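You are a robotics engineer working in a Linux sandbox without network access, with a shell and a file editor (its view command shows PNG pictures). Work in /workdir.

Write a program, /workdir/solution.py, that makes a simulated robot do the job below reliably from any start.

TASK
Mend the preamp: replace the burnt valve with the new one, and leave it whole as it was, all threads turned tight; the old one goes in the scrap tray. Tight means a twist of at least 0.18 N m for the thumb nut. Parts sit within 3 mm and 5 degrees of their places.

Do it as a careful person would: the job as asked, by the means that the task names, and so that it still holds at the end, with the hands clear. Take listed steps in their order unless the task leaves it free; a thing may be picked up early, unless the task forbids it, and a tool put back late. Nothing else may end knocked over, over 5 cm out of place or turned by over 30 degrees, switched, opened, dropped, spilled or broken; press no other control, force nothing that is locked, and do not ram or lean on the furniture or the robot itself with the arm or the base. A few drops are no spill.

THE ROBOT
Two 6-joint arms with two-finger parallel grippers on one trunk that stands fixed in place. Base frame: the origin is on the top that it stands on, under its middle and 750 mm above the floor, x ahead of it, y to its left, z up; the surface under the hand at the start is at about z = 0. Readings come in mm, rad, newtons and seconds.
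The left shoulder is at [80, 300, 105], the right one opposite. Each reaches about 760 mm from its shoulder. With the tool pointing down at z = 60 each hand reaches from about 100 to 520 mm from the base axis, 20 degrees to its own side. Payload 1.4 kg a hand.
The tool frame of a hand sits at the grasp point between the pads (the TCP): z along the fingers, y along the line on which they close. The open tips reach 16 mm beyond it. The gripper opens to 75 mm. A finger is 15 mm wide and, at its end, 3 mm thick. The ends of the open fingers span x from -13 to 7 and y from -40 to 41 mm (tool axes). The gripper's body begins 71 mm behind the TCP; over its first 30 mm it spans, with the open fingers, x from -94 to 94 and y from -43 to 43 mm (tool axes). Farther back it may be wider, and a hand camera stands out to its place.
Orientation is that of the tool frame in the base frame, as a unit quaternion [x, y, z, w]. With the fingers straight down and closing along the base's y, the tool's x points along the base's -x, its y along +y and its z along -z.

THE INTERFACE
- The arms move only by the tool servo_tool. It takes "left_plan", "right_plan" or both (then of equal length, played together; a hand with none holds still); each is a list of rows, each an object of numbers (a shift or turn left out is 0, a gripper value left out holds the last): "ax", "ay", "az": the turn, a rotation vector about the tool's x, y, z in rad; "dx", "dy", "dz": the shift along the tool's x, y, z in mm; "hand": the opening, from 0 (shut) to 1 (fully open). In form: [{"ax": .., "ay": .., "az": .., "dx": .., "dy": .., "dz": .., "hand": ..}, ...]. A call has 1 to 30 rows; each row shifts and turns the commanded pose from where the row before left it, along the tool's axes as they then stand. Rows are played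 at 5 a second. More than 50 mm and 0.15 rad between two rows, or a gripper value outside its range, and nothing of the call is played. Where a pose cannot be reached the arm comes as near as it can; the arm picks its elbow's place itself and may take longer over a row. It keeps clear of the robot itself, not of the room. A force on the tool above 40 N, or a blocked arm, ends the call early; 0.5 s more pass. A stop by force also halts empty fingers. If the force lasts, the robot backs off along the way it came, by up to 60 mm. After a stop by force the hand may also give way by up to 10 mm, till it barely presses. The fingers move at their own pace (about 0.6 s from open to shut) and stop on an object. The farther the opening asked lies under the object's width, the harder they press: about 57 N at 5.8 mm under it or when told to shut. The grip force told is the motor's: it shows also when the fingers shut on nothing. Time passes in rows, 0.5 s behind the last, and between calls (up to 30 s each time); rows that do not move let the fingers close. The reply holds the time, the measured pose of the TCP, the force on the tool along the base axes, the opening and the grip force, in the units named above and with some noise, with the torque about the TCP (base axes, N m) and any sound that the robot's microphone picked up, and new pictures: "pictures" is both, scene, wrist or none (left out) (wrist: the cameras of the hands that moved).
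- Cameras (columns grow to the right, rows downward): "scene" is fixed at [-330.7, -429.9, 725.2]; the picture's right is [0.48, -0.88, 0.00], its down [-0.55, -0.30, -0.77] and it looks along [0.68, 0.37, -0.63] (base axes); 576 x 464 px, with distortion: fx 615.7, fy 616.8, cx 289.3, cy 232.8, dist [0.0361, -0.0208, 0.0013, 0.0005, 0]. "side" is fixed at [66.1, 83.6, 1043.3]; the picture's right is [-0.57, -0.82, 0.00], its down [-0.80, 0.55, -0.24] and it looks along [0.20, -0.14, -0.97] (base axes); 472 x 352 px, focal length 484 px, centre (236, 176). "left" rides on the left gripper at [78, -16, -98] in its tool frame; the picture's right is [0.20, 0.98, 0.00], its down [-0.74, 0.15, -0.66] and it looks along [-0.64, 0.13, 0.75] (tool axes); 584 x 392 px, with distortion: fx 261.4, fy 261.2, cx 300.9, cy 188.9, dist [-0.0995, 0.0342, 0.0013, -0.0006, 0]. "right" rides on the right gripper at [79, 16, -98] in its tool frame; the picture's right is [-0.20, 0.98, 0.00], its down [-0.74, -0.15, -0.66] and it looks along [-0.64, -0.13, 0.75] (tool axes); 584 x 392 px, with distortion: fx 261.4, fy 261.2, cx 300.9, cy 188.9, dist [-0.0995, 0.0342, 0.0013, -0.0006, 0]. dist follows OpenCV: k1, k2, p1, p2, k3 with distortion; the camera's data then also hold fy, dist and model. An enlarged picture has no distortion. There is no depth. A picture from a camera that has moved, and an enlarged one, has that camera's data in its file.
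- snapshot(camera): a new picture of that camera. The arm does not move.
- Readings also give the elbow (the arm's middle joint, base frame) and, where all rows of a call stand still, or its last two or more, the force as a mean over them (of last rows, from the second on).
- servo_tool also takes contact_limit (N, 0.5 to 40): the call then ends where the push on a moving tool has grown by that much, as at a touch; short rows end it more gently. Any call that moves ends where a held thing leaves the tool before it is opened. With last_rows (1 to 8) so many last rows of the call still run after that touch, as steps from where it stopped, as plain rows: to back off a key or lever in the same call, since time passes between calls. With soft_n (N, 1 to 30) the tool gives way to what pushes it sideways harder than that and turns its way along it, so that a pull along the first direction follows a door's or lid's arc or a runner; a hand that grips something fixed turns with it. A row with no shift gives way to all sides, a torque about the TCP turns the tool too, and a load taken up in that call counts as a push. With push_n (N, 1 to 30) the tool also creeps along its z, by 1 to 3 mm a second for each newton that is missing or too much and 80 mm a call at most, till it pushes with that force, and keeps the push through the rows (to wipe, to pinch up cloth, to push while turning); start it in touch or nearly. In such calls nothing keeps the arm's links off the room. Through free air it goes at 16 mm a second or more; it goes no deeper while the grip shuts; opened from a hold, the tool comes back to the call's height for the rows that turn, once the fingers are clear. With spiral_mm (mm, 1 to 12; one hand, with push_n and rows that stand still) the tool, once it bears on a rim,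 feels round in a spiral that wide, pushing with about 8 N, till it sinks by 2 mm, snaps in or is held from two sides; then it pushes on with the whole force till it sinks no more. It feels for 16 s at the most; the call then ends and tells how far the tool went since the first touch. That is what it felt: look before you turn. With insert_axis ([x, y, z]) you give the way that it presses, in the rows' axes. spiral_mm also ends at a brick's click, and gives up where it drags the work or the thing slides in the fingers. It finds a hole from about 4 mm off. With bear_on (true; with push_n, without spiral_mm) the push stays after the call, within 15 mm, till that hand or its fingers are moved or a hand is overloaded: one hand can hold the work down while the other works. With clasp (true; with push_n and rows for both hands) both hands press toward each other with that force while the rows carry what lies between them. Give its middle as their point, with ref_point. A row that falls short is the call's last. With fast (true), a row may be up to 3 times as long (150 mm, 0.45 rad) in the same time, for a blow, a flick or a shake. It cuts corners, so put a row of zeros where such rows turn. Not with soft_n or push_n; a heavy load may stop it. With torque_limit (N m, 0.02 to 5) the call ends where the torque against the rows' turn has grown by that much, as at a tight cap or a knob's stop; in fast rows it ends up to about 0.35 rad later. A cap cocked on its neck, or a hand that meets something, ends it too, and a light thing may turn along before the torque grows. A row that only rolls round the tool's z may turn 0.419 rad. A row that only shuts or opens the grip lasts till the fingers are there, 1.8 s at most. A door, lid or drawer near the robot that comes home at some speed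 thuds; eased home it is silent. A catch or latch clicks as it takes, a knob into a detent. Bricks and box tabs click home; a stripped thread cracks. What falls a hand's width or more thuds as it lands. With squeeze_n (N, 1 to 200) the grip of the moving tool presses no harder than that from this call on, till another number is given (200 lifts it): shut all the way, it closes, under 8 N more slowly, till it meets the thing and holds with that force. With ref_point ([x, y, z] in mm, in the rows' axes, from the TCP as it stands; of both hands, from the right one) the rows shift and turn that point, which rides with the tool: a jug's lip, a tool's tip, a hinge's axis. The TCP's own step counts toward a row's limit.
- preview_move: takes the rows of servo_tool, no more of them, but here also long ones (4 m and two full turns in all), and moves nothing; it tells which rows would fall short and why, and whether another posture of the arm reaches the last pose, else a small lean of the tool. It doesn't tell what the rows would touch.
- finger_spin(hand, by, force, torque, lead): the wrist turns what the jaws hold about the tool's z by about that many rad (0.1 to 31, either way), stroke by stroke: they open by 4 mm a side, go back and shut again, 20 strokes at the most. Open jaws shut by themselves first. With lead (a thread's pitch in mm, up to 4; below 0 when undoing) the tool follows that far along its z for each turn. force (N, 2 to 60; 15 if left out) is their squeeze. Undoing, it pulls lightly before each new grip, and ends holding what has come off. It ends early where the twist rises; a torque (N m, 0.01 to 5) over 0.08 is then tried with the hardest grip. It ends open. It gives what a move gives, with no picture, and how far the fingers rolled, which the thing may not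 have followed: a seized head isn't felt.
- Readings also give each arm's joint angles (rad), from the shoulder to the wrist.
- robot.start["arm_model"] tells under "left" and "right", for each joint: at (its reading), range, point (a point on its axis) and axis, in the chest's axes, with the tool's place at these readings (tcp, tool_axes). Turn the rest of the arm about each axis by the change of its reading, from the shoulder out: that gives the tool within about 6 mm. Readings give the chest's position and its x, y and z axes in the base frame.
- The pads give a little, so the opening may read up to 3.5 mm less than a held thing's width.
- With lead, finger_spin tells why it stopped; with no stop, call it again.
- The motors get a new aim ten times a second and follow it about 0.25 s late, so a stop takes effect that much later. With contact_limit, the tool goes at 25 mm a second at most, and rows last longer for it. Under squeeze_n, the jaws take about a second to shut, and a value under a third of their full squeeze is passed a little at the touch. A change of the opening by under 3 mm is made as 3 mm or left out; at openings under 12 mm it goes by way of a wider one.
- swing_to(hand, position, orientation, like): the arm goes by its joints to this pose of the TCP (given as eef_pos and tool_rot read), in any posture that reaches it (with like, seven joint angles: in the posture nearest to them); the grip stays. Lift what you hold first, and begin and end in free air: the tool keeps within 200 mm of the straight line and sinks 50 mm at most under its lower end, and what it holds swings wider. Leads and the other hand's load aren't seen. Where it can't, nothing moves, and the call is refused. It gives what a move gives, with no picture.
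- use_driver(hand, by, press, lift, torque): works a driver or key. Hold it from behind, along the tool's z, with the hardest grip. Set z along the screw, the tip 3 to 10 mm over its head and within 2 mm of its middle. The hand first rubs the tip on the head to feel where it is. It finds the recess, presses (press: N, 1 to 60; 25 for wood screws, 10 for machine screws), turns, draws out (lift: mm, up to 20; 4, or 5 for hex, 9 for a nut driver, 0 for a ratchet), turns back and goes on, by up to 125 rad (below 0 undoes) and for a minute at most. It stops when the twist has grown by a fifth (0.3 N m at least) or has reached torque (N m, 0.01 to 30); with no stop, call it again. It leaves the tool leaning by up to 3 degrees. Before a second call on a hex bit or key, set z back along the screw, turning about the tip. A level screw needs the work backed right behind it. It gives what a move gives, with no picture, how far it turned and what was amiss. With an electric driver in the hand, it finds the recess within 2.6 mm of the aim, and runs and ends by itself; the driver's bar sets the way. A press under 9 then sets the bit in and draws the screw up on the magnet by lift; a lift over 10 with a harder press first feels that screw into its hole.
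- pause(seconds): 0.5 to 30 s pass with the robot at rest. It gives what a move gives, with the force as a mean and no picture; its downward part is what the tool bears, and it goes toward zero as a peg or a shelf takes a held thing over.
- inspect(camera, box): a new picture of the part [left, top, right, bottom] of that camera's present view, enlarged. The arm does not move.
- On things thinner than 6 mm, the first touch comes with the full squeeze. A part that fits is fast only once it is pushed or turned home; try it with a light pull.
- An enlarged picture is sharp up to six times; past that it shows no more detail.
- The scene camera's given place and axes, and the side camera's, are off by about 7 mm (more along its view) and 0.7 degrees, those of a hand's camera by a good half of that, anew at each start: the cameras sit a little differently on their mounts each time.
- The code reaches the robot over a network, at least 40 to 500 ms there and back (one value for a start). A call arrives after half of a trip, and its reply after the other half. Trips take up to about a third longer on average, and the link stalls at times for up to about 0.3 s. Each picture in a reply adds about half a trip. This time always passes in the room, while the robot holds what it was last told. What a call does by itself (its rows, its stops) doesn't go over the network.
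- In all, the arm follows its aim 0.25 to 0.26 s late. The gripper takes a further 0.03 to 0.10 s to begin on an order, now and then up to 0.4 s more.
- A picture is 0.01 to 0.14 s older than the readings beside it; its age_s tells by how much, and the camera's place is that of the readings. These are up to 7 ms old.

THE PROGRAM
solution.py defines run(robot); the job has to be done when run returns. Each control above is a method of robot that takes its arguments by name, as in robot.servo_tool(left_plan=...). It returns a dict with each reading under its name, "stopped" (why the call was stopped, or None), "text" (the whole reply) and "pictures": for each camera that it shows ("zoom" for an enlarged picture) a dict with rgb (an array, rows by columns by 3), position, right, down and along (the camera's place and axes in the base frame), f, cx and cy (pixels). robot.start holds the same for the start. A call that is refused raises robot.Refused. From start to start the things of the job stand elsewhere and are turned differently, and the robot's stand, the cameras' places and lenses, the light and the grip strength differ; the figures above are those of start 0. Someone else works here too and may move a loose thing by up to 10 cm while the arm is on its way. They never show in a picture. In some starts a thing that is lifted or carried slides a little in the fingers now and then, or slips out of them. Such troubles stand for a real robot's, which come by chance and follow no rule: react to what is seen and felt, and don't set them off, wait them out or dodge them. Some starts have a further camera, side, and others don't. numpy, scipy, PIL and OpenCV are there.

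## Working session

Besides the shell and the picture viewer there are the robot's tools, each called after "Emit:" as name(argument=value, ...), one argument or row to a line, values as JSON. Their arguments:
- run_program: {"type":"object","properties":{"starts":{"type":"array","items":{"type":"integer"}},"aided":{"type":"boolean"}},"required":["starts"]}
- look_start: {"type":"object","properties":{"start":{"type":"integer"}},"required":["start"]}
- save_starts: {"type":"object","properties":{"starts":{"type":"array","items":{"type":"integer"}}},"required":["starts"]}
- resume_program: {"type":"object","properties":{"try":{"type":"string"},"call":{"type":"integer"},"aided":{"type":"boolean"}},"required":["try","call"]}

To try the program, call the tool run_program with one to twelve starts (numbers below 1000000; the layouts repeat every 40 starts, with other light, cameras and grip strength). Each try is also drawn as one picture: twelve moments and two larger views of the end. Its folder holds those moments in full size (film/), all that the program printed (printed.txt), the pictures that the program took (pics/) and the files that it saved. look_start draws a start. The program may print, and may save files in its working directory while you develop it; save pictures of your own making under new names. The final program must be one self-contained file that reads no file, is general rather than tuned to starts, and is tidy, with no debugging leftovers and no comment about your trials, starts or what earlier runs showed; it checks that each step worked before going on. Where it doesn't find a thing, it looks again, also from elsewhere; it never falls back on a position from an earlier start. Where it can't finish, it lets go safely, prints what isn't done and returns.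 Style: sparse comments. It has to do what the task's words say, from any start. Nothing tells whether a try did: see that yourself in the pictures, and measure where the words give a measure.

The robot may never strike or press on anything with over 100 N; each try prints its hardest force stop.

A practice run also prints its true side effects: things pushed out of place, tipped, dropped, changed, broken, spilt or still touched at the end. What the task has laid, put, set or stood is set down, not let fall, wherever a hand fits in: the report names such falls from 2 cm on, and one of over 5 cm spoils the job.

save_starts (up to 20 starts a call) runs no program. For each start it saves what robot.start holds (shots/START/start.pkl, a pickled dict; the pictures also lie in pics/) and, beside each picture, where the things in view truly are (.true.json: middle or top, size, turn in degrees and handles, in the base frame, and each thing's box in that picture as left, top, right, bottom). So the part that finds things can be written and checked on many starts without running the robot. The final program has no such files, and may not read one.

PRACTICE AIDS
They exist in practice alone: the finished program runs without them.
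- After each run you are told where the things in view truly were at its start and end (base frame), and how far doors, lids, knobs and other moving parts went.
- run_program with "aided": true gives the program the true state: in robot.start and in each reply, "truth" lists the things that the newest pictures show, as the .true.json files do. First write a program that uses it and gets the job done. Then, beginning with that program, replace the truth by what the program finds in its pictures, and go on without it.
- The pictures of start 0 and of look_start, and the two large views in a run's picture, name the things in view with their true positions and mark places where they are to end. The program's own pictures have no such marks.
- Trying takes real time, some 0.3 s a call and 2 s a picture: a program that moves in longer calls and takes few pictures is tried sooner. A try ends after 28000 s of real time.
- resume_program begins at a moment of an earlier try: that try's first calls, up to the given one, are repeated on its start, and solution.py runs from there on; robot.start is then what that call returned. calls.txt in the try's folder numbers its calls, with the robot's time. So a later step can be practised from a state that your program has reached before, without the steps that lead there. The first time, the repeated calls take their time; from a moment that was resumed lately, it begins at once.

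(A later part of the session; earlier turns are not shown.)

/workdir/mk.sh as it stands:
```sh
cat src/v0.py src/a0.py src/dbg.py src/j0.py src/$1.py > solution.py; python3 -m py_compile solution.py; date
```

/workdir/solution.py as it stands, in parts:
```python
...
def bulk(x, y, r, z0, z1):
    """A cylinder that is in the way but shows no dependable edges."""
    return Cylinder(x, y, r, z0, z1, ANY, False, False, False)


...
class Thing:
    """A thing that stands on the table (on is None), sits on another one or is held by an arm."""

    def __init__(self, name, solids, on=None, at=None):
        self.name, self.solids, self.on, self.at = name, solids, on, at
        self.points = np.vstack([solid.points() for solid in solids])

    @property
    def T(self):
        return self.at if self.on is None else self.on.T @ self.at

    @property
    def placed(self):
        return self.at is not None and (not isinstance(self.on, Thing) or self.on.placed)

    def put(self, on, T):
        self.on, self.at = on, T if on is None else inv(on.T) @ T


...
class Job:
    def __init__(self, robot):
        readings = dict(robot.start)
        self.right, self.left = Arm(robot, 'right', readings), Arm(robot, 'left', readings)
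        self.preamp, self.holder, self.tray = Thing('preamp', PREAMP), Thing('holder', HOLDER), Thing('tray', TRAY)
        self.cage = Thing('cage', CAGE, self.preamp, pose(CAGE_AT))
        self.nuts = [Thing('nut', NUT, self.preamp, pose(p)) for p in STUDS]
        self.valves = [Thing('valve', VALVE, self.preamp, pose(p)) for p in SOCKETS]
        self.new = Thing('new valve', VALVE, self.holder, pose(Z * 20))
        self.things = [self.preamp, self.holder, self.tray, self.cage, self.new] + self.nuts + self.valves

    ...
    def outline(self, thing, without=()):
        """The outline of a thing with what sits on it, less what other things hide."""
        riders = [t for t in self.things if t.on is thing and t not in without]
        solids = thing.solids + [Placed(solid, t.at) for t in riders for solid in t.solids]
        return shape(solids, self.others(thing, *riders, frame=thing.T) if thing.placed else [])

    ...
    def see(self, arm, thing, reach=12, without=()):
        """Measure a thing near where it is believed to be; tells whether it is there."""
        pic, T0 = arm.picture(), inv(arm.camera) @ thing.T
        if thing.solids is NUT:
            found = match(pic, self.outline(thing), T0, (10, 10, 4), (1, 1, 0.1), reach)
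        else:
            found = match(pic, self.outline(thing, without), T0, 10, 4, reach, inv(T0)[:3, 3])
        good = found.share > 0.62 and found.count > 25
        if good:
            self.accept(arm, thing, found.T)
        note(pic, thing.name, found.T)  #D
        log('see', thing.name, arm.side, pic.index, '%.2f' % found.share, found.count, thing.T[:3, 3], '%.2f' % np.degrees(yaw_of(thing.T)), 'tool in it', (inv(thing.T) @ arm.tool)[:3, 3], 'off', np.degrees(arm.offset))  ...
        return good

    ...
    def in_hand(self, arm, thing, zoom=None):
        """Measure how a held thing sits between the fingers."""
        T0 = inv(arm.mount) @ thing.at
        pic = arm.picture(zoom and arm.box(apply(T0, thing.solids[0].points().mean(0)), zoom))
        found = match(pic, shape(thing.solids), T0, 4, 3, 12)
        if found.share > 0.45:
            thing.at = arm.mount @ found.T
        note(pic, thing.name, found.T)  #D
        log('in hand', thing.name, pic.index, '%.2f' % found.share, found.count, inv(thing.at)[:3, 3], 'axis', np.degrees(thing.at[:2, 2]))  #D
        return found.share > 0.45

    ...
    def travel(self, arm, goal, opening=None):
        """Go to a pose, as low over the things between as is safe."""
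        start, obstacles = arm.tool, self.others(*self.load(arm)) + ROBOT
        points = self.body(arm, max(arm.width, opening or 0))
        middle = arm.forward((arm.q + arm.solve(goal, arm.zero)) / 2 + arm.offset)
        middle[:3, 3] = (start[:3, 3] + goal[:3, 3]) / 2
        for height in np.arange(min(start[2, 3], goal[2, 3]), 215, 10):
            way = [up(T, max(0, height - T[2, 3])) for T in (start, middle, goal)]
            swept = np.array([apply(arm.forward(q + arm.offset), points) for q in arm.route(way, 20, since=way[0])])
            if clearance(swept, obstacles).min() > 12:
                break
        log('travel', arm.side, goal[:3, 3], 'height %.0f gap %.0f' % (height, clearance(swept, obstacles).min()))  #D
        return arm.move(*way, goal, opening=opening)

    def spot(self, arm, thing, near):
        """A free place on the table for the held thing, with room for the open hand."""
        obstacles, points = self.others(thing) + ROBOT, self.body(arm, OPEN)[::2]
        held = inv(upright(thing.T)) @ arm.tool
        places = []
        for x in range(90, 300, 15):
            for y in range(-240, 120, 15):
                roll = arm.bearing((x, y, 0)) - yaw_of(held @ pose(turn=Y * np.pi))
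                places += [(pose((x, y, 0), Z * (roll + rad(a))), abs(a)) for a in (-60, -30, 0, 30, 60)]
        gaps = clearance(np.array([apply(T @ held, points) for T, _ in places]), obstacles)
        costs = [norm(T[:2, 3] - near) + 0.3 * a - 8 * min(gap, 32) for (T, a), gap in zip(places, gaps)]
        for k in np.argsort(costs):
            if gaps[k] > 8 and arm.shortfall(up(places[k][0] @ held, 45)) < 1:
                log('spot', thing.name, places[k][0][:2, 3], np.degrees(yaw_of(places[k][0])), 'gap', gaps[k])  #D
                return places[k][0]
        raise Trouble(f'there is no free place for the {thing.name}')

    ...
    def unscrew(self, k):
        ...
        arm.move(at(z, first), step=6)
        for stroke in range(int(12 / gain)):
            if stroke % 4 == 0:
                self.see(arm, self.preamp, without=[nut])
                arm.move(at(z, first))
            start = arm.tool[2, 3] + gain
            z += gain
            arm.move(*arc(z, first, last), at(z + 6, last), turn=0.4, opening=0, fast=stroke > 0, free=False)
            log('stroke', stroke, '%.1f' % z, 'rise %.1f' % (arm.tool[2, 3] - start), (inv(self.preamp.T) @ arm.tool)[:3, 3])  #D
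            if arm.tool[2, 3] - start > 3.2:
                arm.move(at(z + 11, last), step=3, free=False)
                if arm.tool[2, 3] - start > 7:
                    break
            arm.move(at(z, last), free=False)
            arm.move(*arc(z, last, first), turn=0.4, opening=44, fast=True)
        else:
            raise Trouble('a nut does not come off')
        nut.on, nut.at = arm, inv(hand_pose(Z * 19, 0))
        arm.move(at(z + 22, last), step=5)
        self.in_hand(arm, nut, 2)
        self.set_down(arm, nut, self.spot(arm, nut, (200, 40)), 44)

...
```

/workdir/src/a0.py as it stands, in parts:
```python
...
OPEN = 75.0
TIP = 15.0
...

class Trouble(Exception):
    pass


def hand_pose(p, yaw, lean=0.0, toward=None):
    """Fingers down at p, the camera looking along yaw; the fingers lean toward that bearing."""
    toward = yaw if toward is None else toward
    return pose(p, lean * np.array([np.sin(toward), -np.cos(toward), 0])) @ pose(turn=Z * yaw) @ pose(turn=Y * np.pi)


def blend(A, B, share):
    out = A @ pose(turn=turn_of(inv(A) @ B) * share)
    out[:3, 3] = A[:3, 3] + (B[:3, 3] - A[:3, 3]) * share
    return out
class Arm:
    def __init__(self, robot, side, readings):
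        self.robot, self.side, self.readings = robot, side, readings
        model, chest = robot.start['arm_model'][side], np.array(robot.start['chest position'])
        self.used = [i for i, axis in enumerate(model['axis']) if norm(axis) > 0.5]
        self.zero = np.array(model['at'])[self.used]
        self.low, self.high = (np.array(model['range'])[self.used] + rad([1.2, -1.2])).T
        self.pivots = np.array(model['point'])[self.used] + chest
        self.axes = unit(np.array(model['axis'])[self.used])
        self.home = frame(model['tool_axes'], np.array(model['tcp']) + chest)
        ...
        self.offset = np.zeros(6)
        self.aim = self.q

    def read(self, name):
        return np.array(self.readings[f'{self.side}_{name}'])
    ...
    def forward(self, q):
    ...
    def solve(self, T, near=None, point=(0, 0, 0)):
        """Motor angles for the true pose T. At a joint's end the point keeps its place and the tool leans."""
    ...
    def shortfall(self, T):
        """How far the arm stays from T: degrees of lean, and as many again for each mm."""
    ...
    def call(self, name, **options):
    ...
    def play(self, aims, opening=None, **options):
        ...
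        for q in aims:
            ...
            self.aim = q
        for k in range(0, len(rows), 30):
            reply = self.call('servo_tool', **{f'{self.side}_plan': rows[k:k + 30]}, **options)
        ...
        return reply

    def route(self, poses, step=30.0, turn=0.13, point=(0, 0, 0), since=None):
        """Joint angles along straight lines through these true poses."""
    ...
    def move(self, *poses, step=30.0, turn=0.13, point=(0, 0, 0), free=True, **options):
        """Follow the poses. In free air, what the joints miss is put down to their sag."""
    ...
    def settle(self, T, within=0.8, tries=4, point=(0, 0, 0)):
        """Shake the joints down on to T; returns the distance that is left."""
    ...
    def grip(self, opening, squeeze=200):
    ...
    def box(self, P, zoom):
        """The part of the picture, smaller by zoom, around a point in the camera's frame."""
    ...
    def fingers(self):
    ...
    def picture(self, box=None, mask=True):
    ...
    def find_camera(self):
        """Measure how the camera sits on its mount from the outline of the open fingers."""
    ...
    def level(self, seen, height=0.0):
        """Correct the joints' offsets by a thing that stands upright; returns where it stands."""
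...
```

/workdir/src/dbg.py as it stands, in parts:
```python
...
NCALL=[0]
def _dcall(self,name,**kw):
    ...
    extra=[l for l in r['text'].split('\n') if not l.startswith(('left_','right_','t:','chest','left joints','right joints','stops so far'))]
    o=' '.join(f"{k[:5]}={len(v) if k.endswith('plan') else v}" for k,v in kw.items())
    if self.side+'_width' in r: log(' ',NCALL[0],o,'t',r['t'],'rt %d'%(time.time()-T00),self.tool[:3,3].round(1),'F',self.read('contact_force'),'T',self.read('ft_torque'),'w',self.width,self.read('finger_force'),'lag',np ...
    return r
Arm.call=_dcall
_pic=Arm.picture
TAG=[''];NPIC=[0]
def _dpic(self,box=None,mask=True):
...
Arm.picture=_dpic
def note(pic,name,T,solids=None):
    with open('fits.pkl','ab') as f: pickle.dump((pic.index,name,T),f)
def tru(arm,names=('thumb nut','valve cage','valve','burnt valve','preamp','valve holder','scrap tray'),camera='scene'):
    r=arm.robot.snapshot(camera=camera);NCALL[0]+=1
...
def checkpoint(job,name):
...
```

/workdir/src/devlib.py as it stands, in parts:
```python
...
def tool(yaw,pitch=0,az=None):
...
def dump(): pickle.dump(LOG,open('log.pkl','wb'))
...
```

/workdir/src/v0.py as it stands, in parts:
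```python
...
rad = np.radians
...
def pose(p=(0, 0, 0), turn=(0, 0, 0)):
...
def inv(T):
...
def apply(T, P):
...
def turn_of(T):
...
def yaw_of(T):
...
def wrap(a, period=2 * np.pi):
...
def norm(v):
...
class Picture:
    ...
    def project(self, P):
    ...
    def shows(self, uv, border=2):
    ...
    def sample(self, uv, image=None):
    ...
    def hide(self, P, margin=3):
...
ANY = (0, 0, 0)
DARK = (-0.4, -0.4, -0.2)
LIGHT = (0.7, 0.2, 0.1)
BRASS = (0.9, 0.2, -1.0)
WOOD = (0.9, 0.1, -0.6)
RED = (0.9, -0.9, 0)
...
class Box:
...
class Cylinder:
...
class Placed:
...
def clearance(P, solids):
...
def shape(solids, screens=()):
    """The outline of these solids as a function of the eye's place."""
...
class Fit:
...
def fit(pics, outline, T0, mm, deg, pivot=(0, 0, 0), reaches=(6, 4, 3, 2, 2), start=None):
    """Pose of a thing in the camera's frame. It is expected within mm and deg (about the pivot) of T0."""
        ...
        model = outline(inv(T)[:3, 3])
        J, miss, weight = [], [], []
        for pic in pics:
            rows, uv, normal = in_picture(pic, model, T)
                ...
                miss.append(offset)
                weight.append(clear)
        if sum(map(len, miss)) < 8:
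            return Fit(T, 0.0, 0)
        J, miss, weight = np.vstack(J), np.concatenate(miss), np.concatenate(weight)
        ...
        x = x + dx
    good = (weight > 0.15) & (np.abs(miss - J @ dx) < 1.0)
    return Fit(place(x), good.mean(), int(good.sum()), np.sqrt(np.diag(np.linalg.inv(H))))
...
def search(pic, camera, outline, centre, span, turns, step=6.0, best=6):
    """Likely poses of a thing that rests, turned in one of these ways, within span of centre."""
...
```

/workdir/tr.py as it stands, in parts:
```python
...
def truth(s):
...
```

View /workdir/v/a.png

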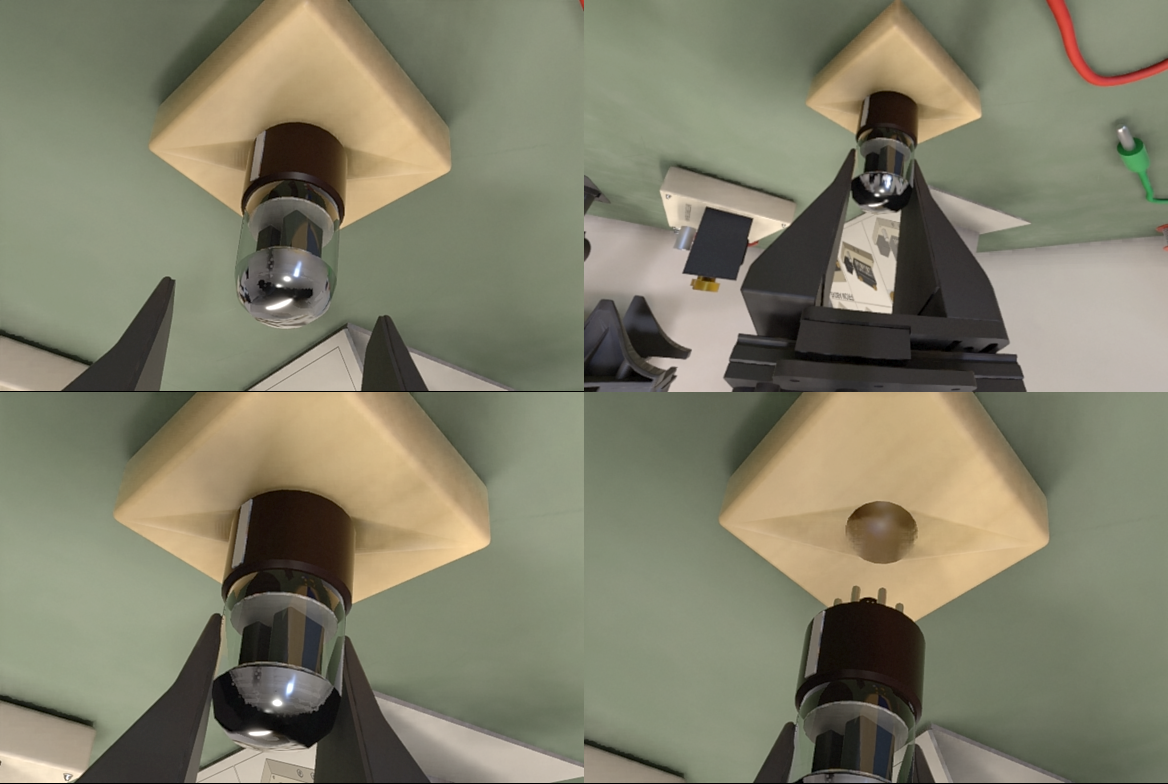

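```bash
cd /workdir; cp src/v0.py src/v1.py; cp src/a0.py src/a1.py; python3 - <<'E'
import re
s=open('src/v1.py').read()
s=s.replace("""        J, miss, weight = [], [], []
""","""        J, miss, weight, slack = [], [], [], []
""").replace("""                weight.append(clear)
""","""                weight.append(clear)
                slack.append(np.maximum(1.0, 0.35 * pic.f[0] / apply(T, rows[:, :3])[:, 2]))
""").replace("(np.abs(miss - J @ dx) < 1.0)","(np.abs(miss - J @ dx) < np.concatenate(slack))")
open('src/v1.py','w').write(s)
s=open('src/a1.py').read()
s=s.replace("""class Trouble(Exception):
    pass
""","""class Trouble(Exception):
    pass


class Slipped(Trouble):
    pass


class Missing(Trouble):
    def __init__(self, thing):
        super().__init__(f'the {thing.name} is not to be seen')
        self.thing = thing
""")
s=s.replace("""        self.aim = self.q

    def read""","""        self.aim, self.holds = self.q, 0.0

    def read""")
old=s[s.index("        for k in range(0, len(rows), 30):"):s.index("    def route(")]
new='''        if opening:
            self.holds = 0.0
        for k in range(0, len(rows), 30):
            reply = self.call('servo_tool', **{f'{self.side}_plan': rows[k:k + 30]}, **options)
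            reply['cut'] = bool(reply['stopped']) or 'out of reach' in reply['text']
            if reply['cut']:
                self.aim = self.q
                break
        if self.holds and reply['stopped']:
            self.call('pause', seconds=1)
        if self.width < self.holds - 8:
            self.holds = 0.0
            raise Slipped('a thing slipped out of the fingers')
        if reply['cut'] and 'torque_limit' not in options:
            raise Trouble(f'the {self.side} arm is stopped on its way')
        return reply

'''
s=s.replace(old,new)
open('src/a1.py','w').write(s)
s=open('src/dbg.py').read()
s=s.replace("""    return r
Arm.call=_dcall""","""    if self.side+'_width' in r:
        with open('calls.jsonl','a') as f: f.write(json.dumps(dict(n=NCALL[0],side=self.side,q=self.q.tolist(),aim=self.aim.tolist(),F=self.read('contact_force').tolist(),T=self.read('ft_torque').tolist(),cut=bool(r['stopped'])))+'\\n')
    return r
Arm.call=_dcall""")
s=s.replace("o=' '.join(f\"{k[:5]}={len(v) if k.endswith('plan') else v}\" for k,v in kw.items())","o=' '.join(f\"{k[:5]}={len(v) if k.endswith('plan') else v}\" for k,v in kw.items() if v is not False)")
s=s.replace("def note(pic,name,T,solids=None):\n    with open('fits.pkl','ab') as f: pickle.dump((pic.index,name,T),f)","def note(pic,name,T,outline=None):\n    with open('fits.pkl','ab') as f: pickle.dump((pic.index,name,(T,outline(inv(T)[:3,3]) if outline else None)),f)")
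open('src/dbg.py','w').write(s)
E
cat > src/j1.py <<'E'


# ---------------------------------------------------------------- the things

def bulk(x, y, r, z0, z1):
    """A cylinder that is in the way but shows no dependable edges."""
    return Cylinder(x, y, r, z0, z1, ANY, False, False, False)


STUDS = np.array([[21.0, 0, 114], [-101.0, 0, 114]])
SOCKETS = np.array([[-14.0, 0, 51.5], [-66.0, 0, 51.5]])
CAGE_AT = np.array([-40.0, 0, 36])
STUD_TIP = 14.0
THREAD = 6.2
PITCH = 1.0
SPIGOT = 13.5
NUT_GRIP = 19.0
PREAMP = [Box((-130, -75, 2), (130, 75, 36), LIGHT, 2.7, creases=False, foot=False),
          Box((62.4, -4.7, 30), (120, 59.9, 87.8), DARK, 6, creases=False, foot=False),
          Cylinder(91, -42.2, 12, 36, 76.5, ANY, foot=False, sides=False)]
PREAMP += [bulk(x, y, 3, 36, z + STUD_TIP) for x, y, z in STUDS] + [bulk(x, y, 17, 36, 51) for x, y, _ in SOCKETS]
CAGE = [Box((-74.9, -27.8, 0), (74.9, 27.8, 78), DARK)]
NUT = [Cylinder(0, 0, 13.0, 5.1, 15.1, BRASS), bulk(0, 0, 7, 0, 5)]
VALVE = [Cylinder(0, 0, 15.58, 0.7, 18.5, DARK, top=False), bulk(0, 0, 13.9, 18.5, 44.5),
         Cylinder(0, 0, 13.96, 44.6, 53, ANY, top=False, sides=False), bulk(0, 0, 9, -SPIGOT, 58)]
HOLDER = [Box((-35, -35, 0), (35, 35, 20), WOOD, 1.7, creases=False)]
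TRAY = [Box((-60, -75, 0), (60, 75, 30), RED, 2.5, creases=False)]
ROBOT = [bulk(0, 0, 50, 0, 90), bulk(0, 0, 30, 0, 600), bulk(60, 300, 60, 0, 150), bulk(60, -300, 60, 0, 150)]


class Thing:
    """A thing that stands on the table (on is None), sits on another one or is held by an arm."""

    def __init__(self, name, solids, on=None, at=None, width=0.0, turns=(0,)):
        self.name, self.solids, self.on, self.at, self.width, self.turns = name, solids, on, at, width, turns
        self.points = np.vstack([solid.points() for solid in solids])
        self.top = self.points[:, 2].max()

    @property
    def T(self):
        return self.at if self.on is None else self.on.T @ self.at

    @property
    def placed(self):
        return self.at is not None and (not isinstance(self.on, Thing) or self.on.placed)

    def put(self, on, T):
        self.on, self.at = on, T if on is None else inv(on.T) @ T


def up(T, by):
    return pose(Z * by) @ T


def upright(T):
    return pose(T[:3, 3], Z * yaw_of(T))


def stripe(pic, T):
    """The turn that brings a valve's -y to its white stripe, or None where no stripe shows."""
    eye = inv(T)[:3, 3]
    a = np.arctan2(eye[1], eye[0]) + rad(np.arange(-82, 83))
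    wall = np.array([np.column_stack([15.4 * np.cos(a), 15.4 * np.sin(a), 0 * a + z]) for z in (5, 8, 11, 14)])
    white = np.sqrt(pic.sample(pic.project(apply(T, wall))).min(-1)).min(0)
    band = np.convolve(white, np.ones(11) / 11, 'same')
    flank = np.convolve(white, np.ones(3) / 3, 'same')
    k = np.arange(12, len(a) - 12)
    score = band[k] - np.maximum(flank[k - 11], flank[k + 11])
    best = k[score.argmax()]
    near = slice(best - 10, best + 11)
    weight = np.clip(white[near] - band[best] + 0.6 * score.max(), 1e-6, 0.4 * abs(score.max()) + 1e-6)
    log('stripe', '%.1f' % score.max(), 'off axis', best - 82, '%.1f' % np.degrees(wrap(weight @ a[near] / weight.sum() + np.pi / 2)))  #D
    return pose(turn=Z * (weight @ a[near] / weight.sum() + np.pi / 2)) if score.max() > 2 else None


# ---------------------------------------------------------------- the job

class Job:
    def __init__(self, robot):
        readings = dict(robot.start)
        self.right, self.left = Arm(robot, 'right', readings), Arm(robot, 'left', readings)
        self.preamp = Thing('preamp', PREAMP, turns=range(-45, 46, 5))
        self.holder = Thing('valve holder', HOLDER, turns=range(-45, 45, 13))
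        self.tray = Thing('scrap tray', TRAY, turns=range(-90, 90, 7))
        self.cage = Thing('cage', CAGE, self.preamp, pose(CAGE_AT), 55, range(-84, 85, 7))
        self.nuts = [Thing('thumb nut', NUT, self.preamp, pose(p), 25.4) for p in STUDS]
        self.valves = [Thing('valve', VALVE, self.preamp, pose(p), 27.6) for p in SOCKETS]
        self.new = Thing('new valve', VALVE, self.holder, pose(Z * 20), 27.6)
        self.things = [self.preamp, self.holder, self.tray, self.cage, self.new] + self.nuts + self.valves
        self.burnt = None

    # ------------------------------------------------------------ seeing

    def others(self, *skip, frame=np.eye(4)):
        return [Placed(solid, inv(frame) @ t.T) for t in self.things if t.placed and t not in skip
                for solid in t.solids]

    def outline(self, thing, without=()):
        """The outline of a thing with what sits on it, less what other things hide."""
        riders = [t for t in self.things if t.on is thing and t not in without]
        solids = thing.solids + [Placed(solid, t.at) for t in riders for solid in t.solids]
        return shape(solids, self.others(thing, *riders, frame=thing.T) if thing.placed else [])

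    def accept(self, arm, thing, found):
        good = found.share > (0.6 if thing.solids is NUT else 0.74) and found.count > 25
        if good:
            thing.put(None, upright(arm.camera @ found.T) if thing.solids is NUT else arm.level(found.T))
        return good

    def see(self, arm, thing, reach=12, without=()):
        """Measure a thing near where it is believed to stand; returns the picture if it is there."""
        pic, T0, outline = arm.picture(), inv(arm.camera) @ thing.T, self.outline(thing, without)
        for reach in (reach, 50):
            if thing.solids is NUT:
                found = match(pic, outline, T0, (15, 15, 3), (1, 1, 0.1), reach)
            else:
                found = match(pic, outline, T0, 10, 4, reach, inv(T0)[:3, 3])
            good = self.accept(arm, thing, found)
            note(pic, thing.name, found.T, outline)  #D
            log('see', thing.name, arm.side, pic.index, '%.2f' % found.share, found.count, thing.T[:3, 3], '%.2f' % np.degrees(yaw_of(thing.T)), 'tool in it', (inv(thing.T) @ arm.tool)[:3, 3], 'off', np.degrees(arm.offset))  #D
            if good:
                return pic

    def look(self, arm, thing, reach=12, without=()):
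        pic = self.see(arm, thing, reach, without)
        if not pic:
            raise Missing(thing)
        return pic

    def seek(self, arm, thing, near):
        """Search the present view for a thing that stands on the table, somewhere round that pose."""
        pic, thing.on, thing.at = arm.picture(), None, None
        outline, turns = self.outline(thing), [pose(turn=Z * (yaw_of(near) + rad(a))) for a in thing.turns]
        fits = [fit([pic], outline, inv(arm.camera) @ T, 12, 4, reaches=(14, 10, 8, 6, 4, 3, 2, 2))
                for T in search(pic, arm.camera, outline, near[:3, 3] * (1, 1, 0), 90, turns)]
        found = max(fits, key=lambda f: f.count * f.share)
        good = self.accept(arm, thing, found)
        note(pic, thing.name, found.T, outline)  #D
        log('seek', thing.name, arm.side, pic.index, ['%.2f/%d' % (f.share, f.count) for f in fits], good and thing.T[:3, 3], good and np.degrees(yaw_of(thing.T)))  #D
        return good

    def hunt(self, arm, thing, near):
        """Look for a thing from above, from one place after another."""
        self.make_way(arm)
        ahead = pose(near[:3, 3] * (1, 1, 0), Z * arm.bearing(near[:3, 3]))
        for x, y in ((-60, 0), (-60, 100), (-60, -100), (-130, 0), (20, 0)):
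            view = ahead @ hand_pose((x, y, 165), 0, rad(5))
            if arm.shortfall(view) < 15 and clearance(apply(view, self.body(arm, OPEN)), ROBOT) > 20:
                self.travel(arm, view, None if arm.holds else OPEN)
                if self.seek(arm, thing, near):
                    return
        raise Trouble(f'the {thing.name} cannot be found')

    def measure(self, arm, pic, thing, mm, deg):
        """Measure how a thing sits on the one below it, which this picture has just placed."""
        found = match(pic, self.outline(thing), inv(arm.camera) @ thing.T, mm, deg)
        if found.share > 0.55:
            thing.put(thing.on, arm.camera @ found.T)
        note(pic, thing.name, found.T, self.outline(thing))  #D
        log('measure', thing.name, pic.index, '%.2f' % found.share, found.count, thing.at[:3, 3], np.degrees(turn_of(thing.at)))  #D
        return found.share > 0.55

    def close_up(self, arm, P):
        return arm.picture(arm.box(apply(inv(arm.camera), P), 2))

    def in_hand(self, arm, thing):
        """Measure how a held thing sits between the fingers."""
        middle = apply(thing.T, thing.points.mean(0))
        pic = arm.picture() if thing is self.cage else self.close_up(arm, middle)
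        outline = shape([Placed(solid, thing.at) for solid in thing.solids])
        for reach, slide, tilt in ((10, 1.5, 2), (40, 6, 10)):
            found = match(pic, outline, inv(arm.mount), (slide, 1, slide), (1.5, tilt, 1.5), reach)
            if found.share > 0.75:
                break
        if found.share > 0.5:
            thing.at = arm.mount @ found.T @ thing.at
        if thing is self.new:
            spin = stripe(pic, inv(arm.mount) @ thing.at)
            thing.at = thing.at if spin is None else thing.at @ spin
        note(pic, thing.name, found.T, outline)  #D
        log('in hand', thing.name, pic.index, reach, '%.2f' % found.share, found.count, inv(thing.at)[:3, 3], 'axis', np.degrees(thing.at[:2, 2]))  #D

    # ------------------------------------------------------------ moving

    def load(self, arm):
        return [t for t in self.things if t.on is arm]

    def body(self, arm, opening):
        return np.vstack([arm.points(opening)] + [apply(t.at, t.points) for t in self.load(arm)])

    def travel(self, arm, goal, opening=None):
        """Go to a pose, as low over the things between as is safe."""
        start, obstacles = arm.tool, self.others(*self.load(arm)) + ROBOT
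        points = self.body(arm, max(arm.width, opening or 0))
        middle = arm.forward((arm.q + arm.solve(goal, arm.zero)) / 2 + arm.offset)
        middle[:3, 3] = (start[:3, 3] + goal[:3, 3]) / 2
        ways = []
        for height in np.arange(min(start[2, 3], goal[2, 3], 214), 215, 10):
            way = [up(T, max(0, height - T[2, 3])) for T in (start, middle, goal)]
            swept = np.array([apply(arm.forward(q + arm.offset), points) for q in arm.route(way, 12, since=way[0])])
            ways.append((clearance(swept, obstacles).min(), way))
            if ways[-1][0] > 14:
                break
        gap, way = max(ways, key=lambda w: w[0])
        log('travel', arm.side, goal[:3, 3], 'height %.0f gap %.0f' % (way[1][2, 3], gap))  #D
        arm.move(*way, goal, opening=opening)

    def withdraw(self, arm):
        home = hand_pose(np.array([270, -345, 160]) * arm.mirror, rad(-12) * arm.mirror[1])
        if norm((home - arm.tool)[:3, 3]) > 20:
            self.travel(arm, home)

    def make_way(self, arm):
        self.withdraw(self.left if arm is self.right else self.right)

    def choose(self, arm, thing, grasps, opening, places):
        """The grasp, in the thing's frame, that the arm reaches best at all these places, with room for the hand."""
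        obstacles, points = self.others(thing) + ROBOT, arm.points(opening)
        costs = [0.1 * k + sum(arm.shortfall(T @ grasp) + max(0, 9 - clearance(apply(T @ grasp, points), obstacles))
                               for T in places) for k, grasp in enumerate(grasps)]
        log('choose', np.array(costs).round(1))  #D
        return grasps[int(np.argmin(costs))]

    def take(self, arm, thing, grasp, opening, squeeze):
        """Come down on a thing from above and shut the fingers on it."""
        base = thing.on or thing
        above = lambda: up(thing.T @ grasp, thing.top - grasp[2, 3] + TIP + 22)
        self.travel(arm, above(), opening)
        self.look(arm, base, 24)
        arm.move(above())
        arm.move(thing.T @ grasp, step=8)
        self.see(arm, base)
        arm.settle(thing.T @ grasp, 1.2)
        hand, seen = arm.tool, thing.T
        arm.grip(0, squeeze)
        if abs(arm.width - thing.width) > 4:
            arm.grip(opening)
            arm.move(above(), step=10)
            raise Trouble(f'the {thing.name} does not come between the fingers')
        arm.holds = thing.width
        thing.put(arm, seen)
        self.in_hand(arm, thing)

    def release(self, arm, thing, on, opening):
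        """Ease the push, open the fingers and go up clear of the thing."""
        hand = arm.tool
        arm.move(hand, free=False)
        thing.put(on, upright(thing.T))
        arm.grip(opening)
        arm.move(up(hand, thing.top + TIP + 14 - (inv(thing.T) @ hand)[2, 3]), step=8)

    def spot(self, arm, thing, near, opening):
        """A free place on the table for the held thing, with room for the open hand."""
        obstacles, points = self.others(thing) + ROBOT, self.body(arm, opening)[::2]
        held = inv(upright(thing.T)) @ arm.tool
        places = []
        for x in range(90, 300, 15):
            for y in range(-210, 120, 15):
                roll = arm.bearing((x, y, 0)) - yaw_of(held @ pose(turn=Y * np.pi))
                places += [(pose((x, y, 0), Z * (roll + rad(a))), abs(a)) for a in (-60, -30, 0, 30, 60)]
        gaps = clearance(np.array([apply(T @ held, points) for T, _ in places]), obstacles)
        costs = [norm(T[:2, 3] - near) + 0.3 * a - 8 * min(gap, 32) for (T, a), gap in zip(places, gaps)]
        for k in np.argsort(costs):
            if gaps[k] > 8 and max(arm.shortfall(up(places[k][0] @ held, z)) for z in (-15, 45)) < 0.5:
                log('spot', thing.name, places[k][0][:2, 3], np.degrees(yaw_of(places[k][0])), 'gap', gaps[k])  #D
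                return places[k][0]
        raise Trouble(f'there is no free place for the {thing.name}')

    def park(self, arm, thing, near, opening):
        """Set the held thing down on the table."""
        place = self.spot(arm, thing, near, opening)
        self.travel(arm, up(place @ inv(thing.at), 24))
        self.in_hand(arm, thing)
        hand = place @ inv(thing.at)
        arm.move(up(hand, 8), step=6)
        for depth in (7, 15):
            arm.move(up(hand, -depth), step=2.5, free=False)
            if arm.tool[2, 3] > hand[2, 3] - depth + 3.5:
                break
        self.release(arm, thing, None, opening)
        self.see(arm, thing)

    def align(self, arm, thing, at):
        """Hold a thing at this pose in the preamp's frame, as the camera sees the two."""
        for _ in range(4):
            self.look(arm, self.preamp)
            self.in_hand(arm, thing)
            goal = self.preamp.T @ at
            off = inv(goal) @ thing.T
            log('align', off[:3, 3], np.degrees(turn_of(off)))  #D
            if norm(off[:2, 3]) < 0.7 and abs(off[2, 3]) < 2 and norm(turn_of(off)) < rad(1.2):
                break
            arm.move(goal @ inv(thing.at), step=4, point=thing.at[:3, 3])
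            arm.settle(goal @ inv(thing.at), 0.6, 3, thing.at[:3, 3])

    def feel_in(self, arm, thing, at, twist=0.0):
        """Lower a thing to where it first meets its seat and feel round until it sinks in."""
        T = self.preamp.T @ at
        for r in range(5):
            ring = [T @ pose((r * np.cos(a), r * np.sin(a), -6.5), Z * twist * r * np.sin(2 * a)) @ inv(thing.at)
                    for a in np.linspace(0, 2 * np.pi, 1 + 6 * r)]
            arm.move(*ring, step=2, free=False, point=thing.at[:3, 3])
            log('feel', r, (inv(T) @ thing.T)[:3, 3])  #D
            if (inv(T) @ thing.T)[2, 3] < -4:
                return
        raise Trouble(f'the {thing.name} does not go in')

    # ------------------------------------------------------------ the nuts

    def roll_range(self, k):
        """The widest arc of bearings, up to 200 degrees, over which the hand can stand upright on a stud."""
        p = apply(self.preamp.T, STUDS[k] + Z * (NUT_GRIP + 7))
        yaws = self.right.bearing(p) + rad(np.arange(-110, 111, 10))
        short = np.array([self.right.shortfall(hand_pose(p, yaw)) for yaw in yaws])
        for allowed in (0.7, 1.5, 2.5, 4, np.inf):
            runs = [(j - i, i, j) for i in range(len(yaws)) for j in range(i, min(i + 21, len(yaws)))
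                    if short[i:j + 1].max() < allowed]
            if runs and max(runs)[0] >= 10 - allowed:
                break
        _, i, j = max(runs)
        log('range', np.degrees(yaws[[i, j]]), allowed)  #D
        return yaws[i], yaws[j]

    def on_stud(self, k, z, yaw):
        """The hand's pose on a nut that stands z above its seat."""
        return hand_pose(apply(self.preamp.T, STUDS[k] + Z * (z + NUT_GRIP)), yaw)

    def arc(self, k, z, a, b):
        return [self.on_stud(k, z, yaw) for yaw in np.linspace(a, b, int(abs(b - a) / 0.3) + 2)[1:]]

    def nut_height(self, k):
        arm, nut = self.right, self.nuts[k]
        pic = self.see(arm, self.preamp, without=[nut])
        if pic:
            self.measure(arm, pic, nut, (0.5, 0.5, 4), (1, 1, 0.1))
        nut.at = pose(STUDS[k] + Z * (nut.at[2, 3] - STUDS[k][2]))
        return nut.at[2, 3] - STUDS[k][2]

    def unscrew(self, k):
        arm, nut = self.right, self.nuts[k]
        first, last = self.roll_range(k)
        gain = PITCH * (last - first) / (2 * np.pi)
        self.travel(arm, self.on_stud(k, 30, first), 44)
        self.look(arm, self.preamp, 24)
        z = max(0, self.nut_height(k))
        arm.move(self.on_stud(k, 30, first), self.on_stud(k, z, first), step=6)
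        for stroke in range(int(2 * THREAD / gain)):
            if stroke % 4 == 0:
                z = np.clip(self.nut_height(k), max(0, z - 1), z + 1)
                arm.move(self.on_stud(k, z, first))
            start = arm.tool[2, 3] + gain
            z += gain
            nut.at = pose(STUDS[k] + Z * z)
            arm.move(*self.arc(k, z, first, last), self.on_stud(k, z + 6, last), turn=0.4, opening=0,
                     fast=stroke > 0, free=False)
            log('stroke', stroke, '%.1f' % z, 'rise %.1f' % (arm.tool[2, 3] - start), (inv(self.preamp.T) @ arm.tool)[:3, 3])  #D
            if arm.tool[2, 3] - start > 3.2:
                arm.move(self.on_stud(k, z + 11, last), step=3, free=False)
                if arm.tool[2, 3] - start > 7:
                    break
            arm.move(self.on_stud(k, z, last), free=False)
            arm.move(*self.arc(k, z, last, first), turn=0.4, opening=44, fast=True)
        else:
            raise Trouble('a nut does not come off')
        nut.on, nut.at, arm.holds = arm, inv(hand_pose(Z * NUT_GRIP, 0)), nut.width
        arm.move(self.on_stud(k, STUD_TIP + 14, last), step=5)
        self.in_hand(arm, nut)

    def remove_nut(self, k):
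        nut = self.nuts[k]
        if nut.on is self.preamp:
            self.unscrew(k)
        if nut.on is self.right:
            self.park(self.right, nut, (130, -110), 44)

    def start_nut(self, k):
        """Put the held nut on its stud."""
        arm, nut = self.right, self.nuts[k]
        last = self.roll_range(k)[1]
        nut.at = nut.at @ pose(turn=Z * yaw_of(inv(nut.at) @ pose(turn=Y * np.pi)))
        at = lambda z: pose(STUDS[k] + Z * z, Z * (last - yaw_of(self.preamp.T)))
        self.travel(arm, self.preamp.T @ at(STUD_TIP + 16) @ inv(nut.at))
        self.look(arm, self.preamp, 24)
        self.in_hand(arm, nut)
        arm.move(*[self.preamp.T @ at(STUD_TIP + z) @ inv(nut.at) for z in (16, 4)], step=4, point=nut.at[:3, 3])
        self.align(arm, nut, at(STUD_TIP + 4))
        self.feel_in(arm, nut, at(STUD_TIP))
        arm.move(self.preamp.T @ at(THREAD - 2) @ inv(nut.at), step=2, free=False)
        self.see(arm, self.preamp)
        log('nut at', (inv(self.preamp.T) @ nut.T)[:3, 3])  #D
        nut.on, nut.at, arm.holds = self.preamp, pose(STUDS[k] + Z * THREAD), 0.0

    def run_down(self, k):
        arm, nut = self.right, self.nuts[k]
        first, last = self.roll_range(k)
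        gain = PITCH * (last - first) / (2 * np.pi)
        z = THREAD
        for stroke in range(int(2.5 * THREAD / gain)):
            z = max(0, z - gain)
            reply = arm.move(*self.arc(k, z - 2, last, first), turn=0.4, opening=0, squeeze_n=15, fast=z > 1.2,
                             torque_limit=0.2, free=False)
            log('stroke', stroke, '%.1f' % z, (inv(self.preamp.T) @ arm.tool)[:3, 3], 'yaw %.0f' % np.degrees(yaw_of(arm.tool @ pose(turn=Y * np.pi))))  #D
            if reply['cut']:
                return
            arm.move(self.on_stud(k, z, first), free=False)
            arm.move(*self.arc(k, z, first, last), turn=0.4, opening=44, fast=True)
            nut.at = pose(STUDS[k] + Z * z)
            z = np.clip(self.nut_height(k), z - 0.5, z + gain)
            arm.move(self.on_stud(k, z, last))
        raise Trouble('a nut does not run down')

    # ------------------------------------------------------------ the cage

    def take_cage(self):
        arm, cage, seat = self.right, self.cage, self.preamp.T @ pose(CAGE_AT)
        grasps = [hand_pose((0, 0, 46), yaw, rad(lean)) for lean in (6, 9, 12, 15, 18) for yaw in (np.pi, 0)]
        self.take(arm, cage, self.choose(arm, cage, grasps, OPEN, [cage.T, seat, up(seat, 100)]), OPEN, 40)

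    def over_preamp(self, z, y=0.0):
        return self.preamp.T @ pose(CAGE_AT + (0, y, z)) @ inv(self.cage.at)

    def remove_cage(self):
        arm, cage = self.right, self.cage
        if cage.on is self.preamp:
            self.take_cage()
            arm.move(up(arm.tool, 18), step=3, free=False)
            self.in_hand(arm, cage)
            self.see(arm, self.preamp)
            arm.move(self.over_preamp(102), step=8, point=cage.at[:3, 3])
            self.in_hand(arm, cage)
        if cage.on is arm:
            self.park(arm, cage, (170, 40), OPEN)

    def refit_cage(self):
        arm, cage = self.right, self.cage
        self.make_way(arm)
        if cage.on is None:
            self.take_cage()
            arm.move(up(arm.tool, 20), step=6)
        self.travel(arm, self.over_preamp(102, -85))
        self.look(arm, self.preamp, 24)
        self.in_hand(arm, cage)
        arm.move(self.over_preamp(104, -85), self.over_preamp(104), step=15, point=cage.at[:3, 3])
        arm.settle(self.over_preamp(102), 2, point=cage.at[:3, 3])
        self.see(arm, self.preamp)  #D
        arm.move(self.over_preamp(55), step=6, point=cage.at[:3, 3])
        self.see(arm, self.preamp)
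        arm.move(self.over_preamp(20), step=5, point=cage.at[:3, 3])
        self.align(arm, cage, pose(CAGE_AT + Z * 20))
        self.feel_in(arm, cage, pose(CAGE_AT + Z * 15.5), rad(0.6))
        arm.move(self.over_preamp(-4), step=2.5, free=False)
        self.see(arm, self.preamp)
        log('cage at', (inv(self.preamp.T) @ cage.T)[:3, 3])  #D
        self.release(arm, cage, self.preamp, OPEN)
        self.measure(arm, self.look(arm, self.preamp, without=[cage]), cage, 3, 3)
        cage.at = pose(CAGE_AT)

    # ------------------------------------------------------------ the valves

    def find_burnt(self):
        """A burnt valve's cap has turned white all over; a good one's is a dark mirror."""
        arm = self.right
        disc = np.array([(x, y, 53) for x in range(-6, 7, 2) for y in range(-6, 7, 2)])
        for p, yaw, lean in (((-40, -40, 150), 90, 0), ((-30, -75, 120), 100, 25)):
            self.travel(arm, self.preamp.T @ hand_pose(p, rad(yaw), rad(lean)), OPEN)
            self.look(arm, self.preamp, 24)
            pic = self.close_up(arm, apply(self.preamp.T, SOCKETS.mean(0) + Z * 40))
            caps = [np.percentile(pic.sample(pic.project(apply(inv(arm.camera) @ valve.T, disc))).mean(-1), 25)
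                    for valve in self.valves]
            log('caps', caps)  #D
            if max(caps) > 1.6 * min(caps):
                self.burnt = int(np.argmax(caps))
                return
        raise Trouble('neither valve looks burnt')

    def pull(self, old):
        arm = self.right
        grasps = [hand_pose((0, 0, 44), rad(yaw), rad(lean)) for lean in (15, 25) for yaw in (180, 165, 150, 135, 90)]
        self.take(arm, old, self.choose(arm, old, grasps, 44, [old.T, up(old.T, 60)]), 44, 35)
        hand = arm.tool
        for pull in range(6, 43, 6):
            arm.move(up(hand, pull), step=2, free=False)
            if arm.tool[2, 3] - hand[2, 3] > SPIGOT:
                break
        arm.move(up(hand, 50), step=5)
        self.in_hand(arm, old)

    def lay_in_tray(self, old):
        """Stand the valve's foot on the tray's floor, aslant, and let it swing down between the pads."""
        arm, tray = self.right, self.tray
        def floor():
            bearing = arm.bearing(tray.T[:3, 3])
            return pose(tray.T[:3, 3] + 4 * Z, Z * (bearing + wrap(yaw_of(tray.T) - bearing, np.pi / 2)))
        self.travel(arm, floor() @ hand_pose((0, 0, 110), 0, rad(-10)))
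        self.look(arm, tray, 30)
        self.in_hand(arm, old)
        foot = apply(old.at, -SPIGOT * Z)
        slant, length = rad(35), norm(foot)
        lean = np.arctan2(foot[0], foot[2]) - slant
        way = [floor() @ hand_pose((length * np.sin(a) - 36, 0, length * np.cos(a) + 2 + 13 * s), 0, lean * (1 - s))
               for s, a in zip(np.linspace(0, 1, 8), np.linspace(slant, np.pi / 2, 8))]
        arm.move(up(way[0], 50), up(way[0], 15), step=10)
        arm.grip(0, 10)
        arm.move(up(way[0], -2), step=2.5, free=False)
        arm.move(*way, step=4, free=False)
        hand = arm.tool
        old.on = old.at = None
        arm.grip(50)
        arm.move(up(hand, 80), step=10)
        arm.picture()  #D

    def scrap_old(self):
        if self.burnt is None:
            self.find_burnt()
        old = self.valves[self.burnt]
        if old.on is self.preamp:
            self.pull(old)
        if old.on is self.right:
            self.lay_in_tray(old)

    def take_new(self):
        arm, new, holder = self.left, self.new, self.holder
        for yaw in (0, -50, 50):
            self.travel(arm, pose(holder.T[:3, 3], Z * rad(yaw)) @ hand_pose((-50, 0, 120), 0, rad(15)), OPEN)
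            self.look(arm, holder, 30)
            pic = self.close_up(arm, apply(new.T, 20 * Z))
            self.measure(arm, pic, new, (1.5, 1.5, 0.5), (1, 1, 0.1))
            spin = stripe(pic, inv(arm.camera) @ new.T)
            if spin is not None:
                break
        else:
            raise Trouble("the new valve's stripe is not to be seen")
        new.at = new.at @ spin
        seat = self.preamp.T @ pose(SOCKETS[self.burnt])
        grasps = [hand_pose((0, 0, 45), rad(yaw), rad(lean)) for lean in (30, 35, 25, 40) for yaw in (35, 45, 25, 15, 60)]
        self.take(arm, new, self.choose(arm, new, grasps, 40, [new.T, seat, up(seat, 50)]), 48, 35)
        arm.move(up(arm.tool, SPIGOT + 20), step=3)

    def plug_in(self):
        arm, new, seat = self.left, self.new, SOCKETS[self.burnt]
        self.make_way(arm)
        if new.on is not arm:
            self.take_new()
        self.in_hand(arm, new)
        at = lambda z, x=0, y=0: self.preamp.T @ pose(seat + (x, y, z)) @ inv(new.at)
        self.travel(arm, at(45, -30, -80))
        self.look(arm, self.preamp, 30)
        self.in_hand(arm, new)
        self.travel(arm, at(35))
        self.look(arm, self.preamp)
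        arm.move(at(35), at(SPIGOT + 4), step=4, point=new.at[:3, 3])
        self.align(arm, new, pose(seat + Z * (SPIGOT + 4)))
        checkpoint(self, 'aligned')  #D
        self.close_up(arm, apply(self.preamp.T, seat))  #D
        self.feel_in(arm, new, pose(seat + Z * (SPIGOT - 1)), rad(2))
        for depth in range(0, 41, 5):
            reply = arm.move(at(-depth), step=2, free=False)
            self.see(arm, self.preamp)  #D
            self.in_hand(arm, new)  #D
            log('push', depth, (inv(self.preamp.T) @ new.T)[:3, 3], np.degrees(turn_of(inv(self.preamp.T) @ new.T)))  #D
            if 'click' in reply['text']:
                break
        self.release(arm, new, self.preamp, 40)
        self.look(arm, self.preamp, without=[new])
        self.measure(arm, self.close_up(arm, apply(new.T, 20 * Z)), new, (0.5, 0.5, 5), (2, 2, 0.1))
        new.at = pose(seat)

    # ------------------------------------------------------------ the whole

    def survey(self):
        right, left = self.right, self.left
        for arm in (right, left):
            arm.find_camera()
            arm.move(up(arm.tool, 160 - arm.tool[2, 3]), hand_pose(np.array([260, -300, 165]) * arm.mirror, 0))
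        left.move(hand_pose((215, 205, 160), rad(-10)))
        right.move(hand_pose((200, -200, 168), rad(20)))
        for arm, thing, p in ((right, self.preamp, (270, -160, 0)), (right, self.tray, (290, -380, 0)),
                              (left, self.holder, (290, 190, 0))):
            near = pose(p, Z * rad(-90))
            if not self.seek(arm, thing, near):
                self.hunt(arm, thing, near)
        self.withdraw(left)
E
cat > src/e5.py <<'E'

def twist_test(job,k,upto):
    arm=job.right;hand=arm.tool;arm.move(hand,free=False);arm.grip(0)
    for a in np.arange(2,60,2):
        r=arm.move(hand@pose(turn=Z*rad(a)),free=False)
        log('twist',a,np.degrees(turn_of(inv(hand)@arm.tool)[2]).round(1),arm.read('ft_torque')[2])
        if abs(arm.read('ft_torque')[2])>upto or 'crack' in r['text']:break
    hand=arm.tool;arm.move(hand,free=False);arm.grip(44);arm.move(up(hand,32),step=8);log('height',job.nut_height(k))
def refit_nut(job,k,upto):
    arm,nut=job.right,job.nuts[k]
    grasp=pose(turn=-Z*yaw_of(nut.T))
    job.take(arm,nut,job.choose(arm,nut,[grasp@hand_pose(Z*NUT_GRIP,arm.bearing(nut.T[:3,3])+rad(a)) for a in (0,30,-30,60,-60)],44,[nut.T]),44,200)
    arm.move(up(arm.tool,20),step=6)
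    job.start_nut(k);checkpoint(job,'started%d'%k);job.run_down(k);checkpoint(job,'down%d'%k);twist_test(job,k,upto)
@guarded
def run(robot):
    job=Job(robot);R,L=job.right,job.left
    job.survey();checkpoint(job,'nut0')
    job.remove_nut(0);checkpoint(job,'nut1')
    job.remove_nut(1);checkpoint(job,'cage')
    job.remove_cage();checkpoint(job,'open')
    job.scrap_old();checkpoint(job,'laid')
    job.plug_in();checkpoint(job,'plugged')
    job.refit_cage();checkpoint(job,'caged')
    refit_nut(job,1,0.5);checkpoint(job,'tight1')
    refit_nut(job,0,2.0);checkpoint(job,'tight0')
    job.withdraw(R)
E
echo 'cat src/v1.py src/a1.py src/dbg.py src/j1.py src/$1.py > solution.py; python3 -m py_compile solution.py; date' > mk.sh; sh mk.sh e5
cat > fake.py <<'E'
"""kinematic stand-in: perfect arm, blank pictures; for catching slips of the pen"""
import pickle,sys,os
from tr import truth
os.makedirs('/tmp/fk',exist_ok=True)
src=open('/workdir/solution.py').read();os.chdir('/tmp/fk')
for f in os.listdir('.'):os.remove(f)
exec(src)
class Fake:
    class Refused(Exception):pass
    def __init__(s,n): s.start=pickle.load(open(f'/workdir/shots/{n}/start.pkl','rb'));s.n=n
    def snapshot(s,camera,box=None): return dict(pictures={camera:s.start['pictures'][camera]})
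    inspect=snapshot
CMD={};ROWS=[0];JOB=[None]
def _call(self,name,**o):
    T=CMD.setdefault(id(self),self.forward(self.q));q=self.q;off=self.offset;self.offset=0*off
    rows=o.get(self.side+'_plan',[]);assert name!='servo_tool' or 0<len(rows)<=30;ROWS[0]+=len(rows)+3
    for r in rows:
        g=lambda ks:np.array([r.get(k,0) for k in ks]);d,a=g(('dx','dy','dz')),g(('ax','ay','az'));p=3 if o.get('fast') else 1
        assert norm(d)<=50*p and norm(a)<=.15*p,(d,a)
        T=T@pose(d,a)
        if 'hand' in r:self.readings[self.side+'_width']=max(r['hand']*75,55 if norm((JOB[0].cage.T@pose(Z*46)-self.tool)[:3,3])<15 else 26)
    if rows:q=self.aim.copy()
    self.offset=off;CMD[id(self)]=T;qq=self.read('joint angles');qq[self.used]=q;self.readings[self.side+'_joint angles']=qq
    self.readings[self.side+'_ft_torque']=[0,0,3]
    return dict(stopped='torque' if 'torque_limit' in o and not o.get('fast') else None,text='click')
Arm.call=_call;Arm.led=lambda s,p:p
match=lambda pic,o,T0,*a:(o(inv(T0)[:3,3]),Fit(T0,1.,99))[1]
_stripe=stripe;stripe=lambda *a:(_stripe(*a),np.eye(4))[1]
def _survey(job):
    JOB[0]=job;T=truth(job.right.robot.n)
    for th,name,alt in((job.preamp,'preamp',0),(job.tray,'scrap tray',(300,-380)),(job.holder,'valve holder',(290,190))):
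        t=[t for t in T if t['name']==name];th.at=pose(t[0]['centre'][:2]+[0],Z*rad(t[0]['yaw'])) if t else pose((*alt,0),-Z*1.57)
    job.right.move(hand_pose((200,-200,168),rad(20)));job.withdraw(job.left);job.burnt=int(os.environ.get('B',0))
    print('--',job.right.robot.n,job.preamp.T[:2,3],np.degrees(yaw_of(job.preamp.T)))
Job.survey=_survey
if __name__=='__main__':
    SHOW=os.environ.get('SHOW','spot,choose').split(',')
    log=lambda *a:print(*a) if a[0] in SHOW or str(a[0]).startswith('Trace') else None
    for n in map(int,sys.argv[1:]):
        t=time.time();ROWS[0]=0;run(Fake(n));print('cpu %.0f s, robot %.0f s'%(time.time()-t,ROWS[0]/5))
E
SHOW=spot,choose,travel python3 fake.py 8
```

```text
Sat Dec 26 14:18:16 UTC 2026
travel left [270. 345. 160.] height 136 gap 66
-- 8 [ 275. -154.] -88.0
travel right [ 275.73 -174.99  163.  ] height 165 gap 23
spot thumb nut [ 120. -105.] 72.91586483607205 gap 35.13577113146834
travel right [ 120. -105.   43.] height 163 gap 16
travel right [271.48 -53.06 163.  ] height 139 gap 14
spot thumb nut [ 135. -165.] 120.95982263598574 gap 31.31727856900467
travel right [ 135. -165.   43.] height 163 gap 16
choose [ 0.  21.3  0.2 26.6  0.4 31.8  0.6 37.2  0.8 42.6]
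travel right [ 273.6  -114.02  151.  ] height 149 gap 20
spot cage [180.  45.] -139.1693431969972 gap 36.25078542085181
travel right [180.  45.  70.] height 190 gap 16
choose [0.  0.1 0.2 2.8 4.7 0.5 0.6 3.9 9.4 4.8]
travel right [ 274.51 -140.01  146.5 ] height 157 gap 17
travel right [ 300. -368.  114.] height 204 gap 18
travel right [ 270. -345.  160.] height 129 gap 52
travel left [251. 227. 120.] height 140 gap 31
choose [3.3 6.4 0.2 0.3 3.2 3.9 4.4 3.5 0.8 4.4 6.9 9.2 2.  1.4 5.9 4.8 4.  7.  2.7 6.6]
travel left [301. 227. 115.] height 117 gap 27
travel left [ 193.51 -112.82  141.5 ] height 158 gap 21
travel left [ 274.51 -140.01  131.5 ] height 136 gap 16
travel left [270. 345. 160.] height 159 gap 16
choose [  0.   89.9   0.2  93.2   0.4  96.6   0.6 100.3   0.8 104.1]
travel right [177.48  38.43 115.  ] height 137 gap 21
Traceback (most recent call last):
  File "<string>", line 694, in run
  File "<string>", line 1303, in run
  File "<string>", line 1135, in refit_cage
  File "<string>", line 1114, in take_cage
  File "<string>", line 936, in take
Trouble: the cage does not come between the fingers

EXC Trouble('the cage does not come between the fingers')
cpu 9 s, robot 163 s
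```

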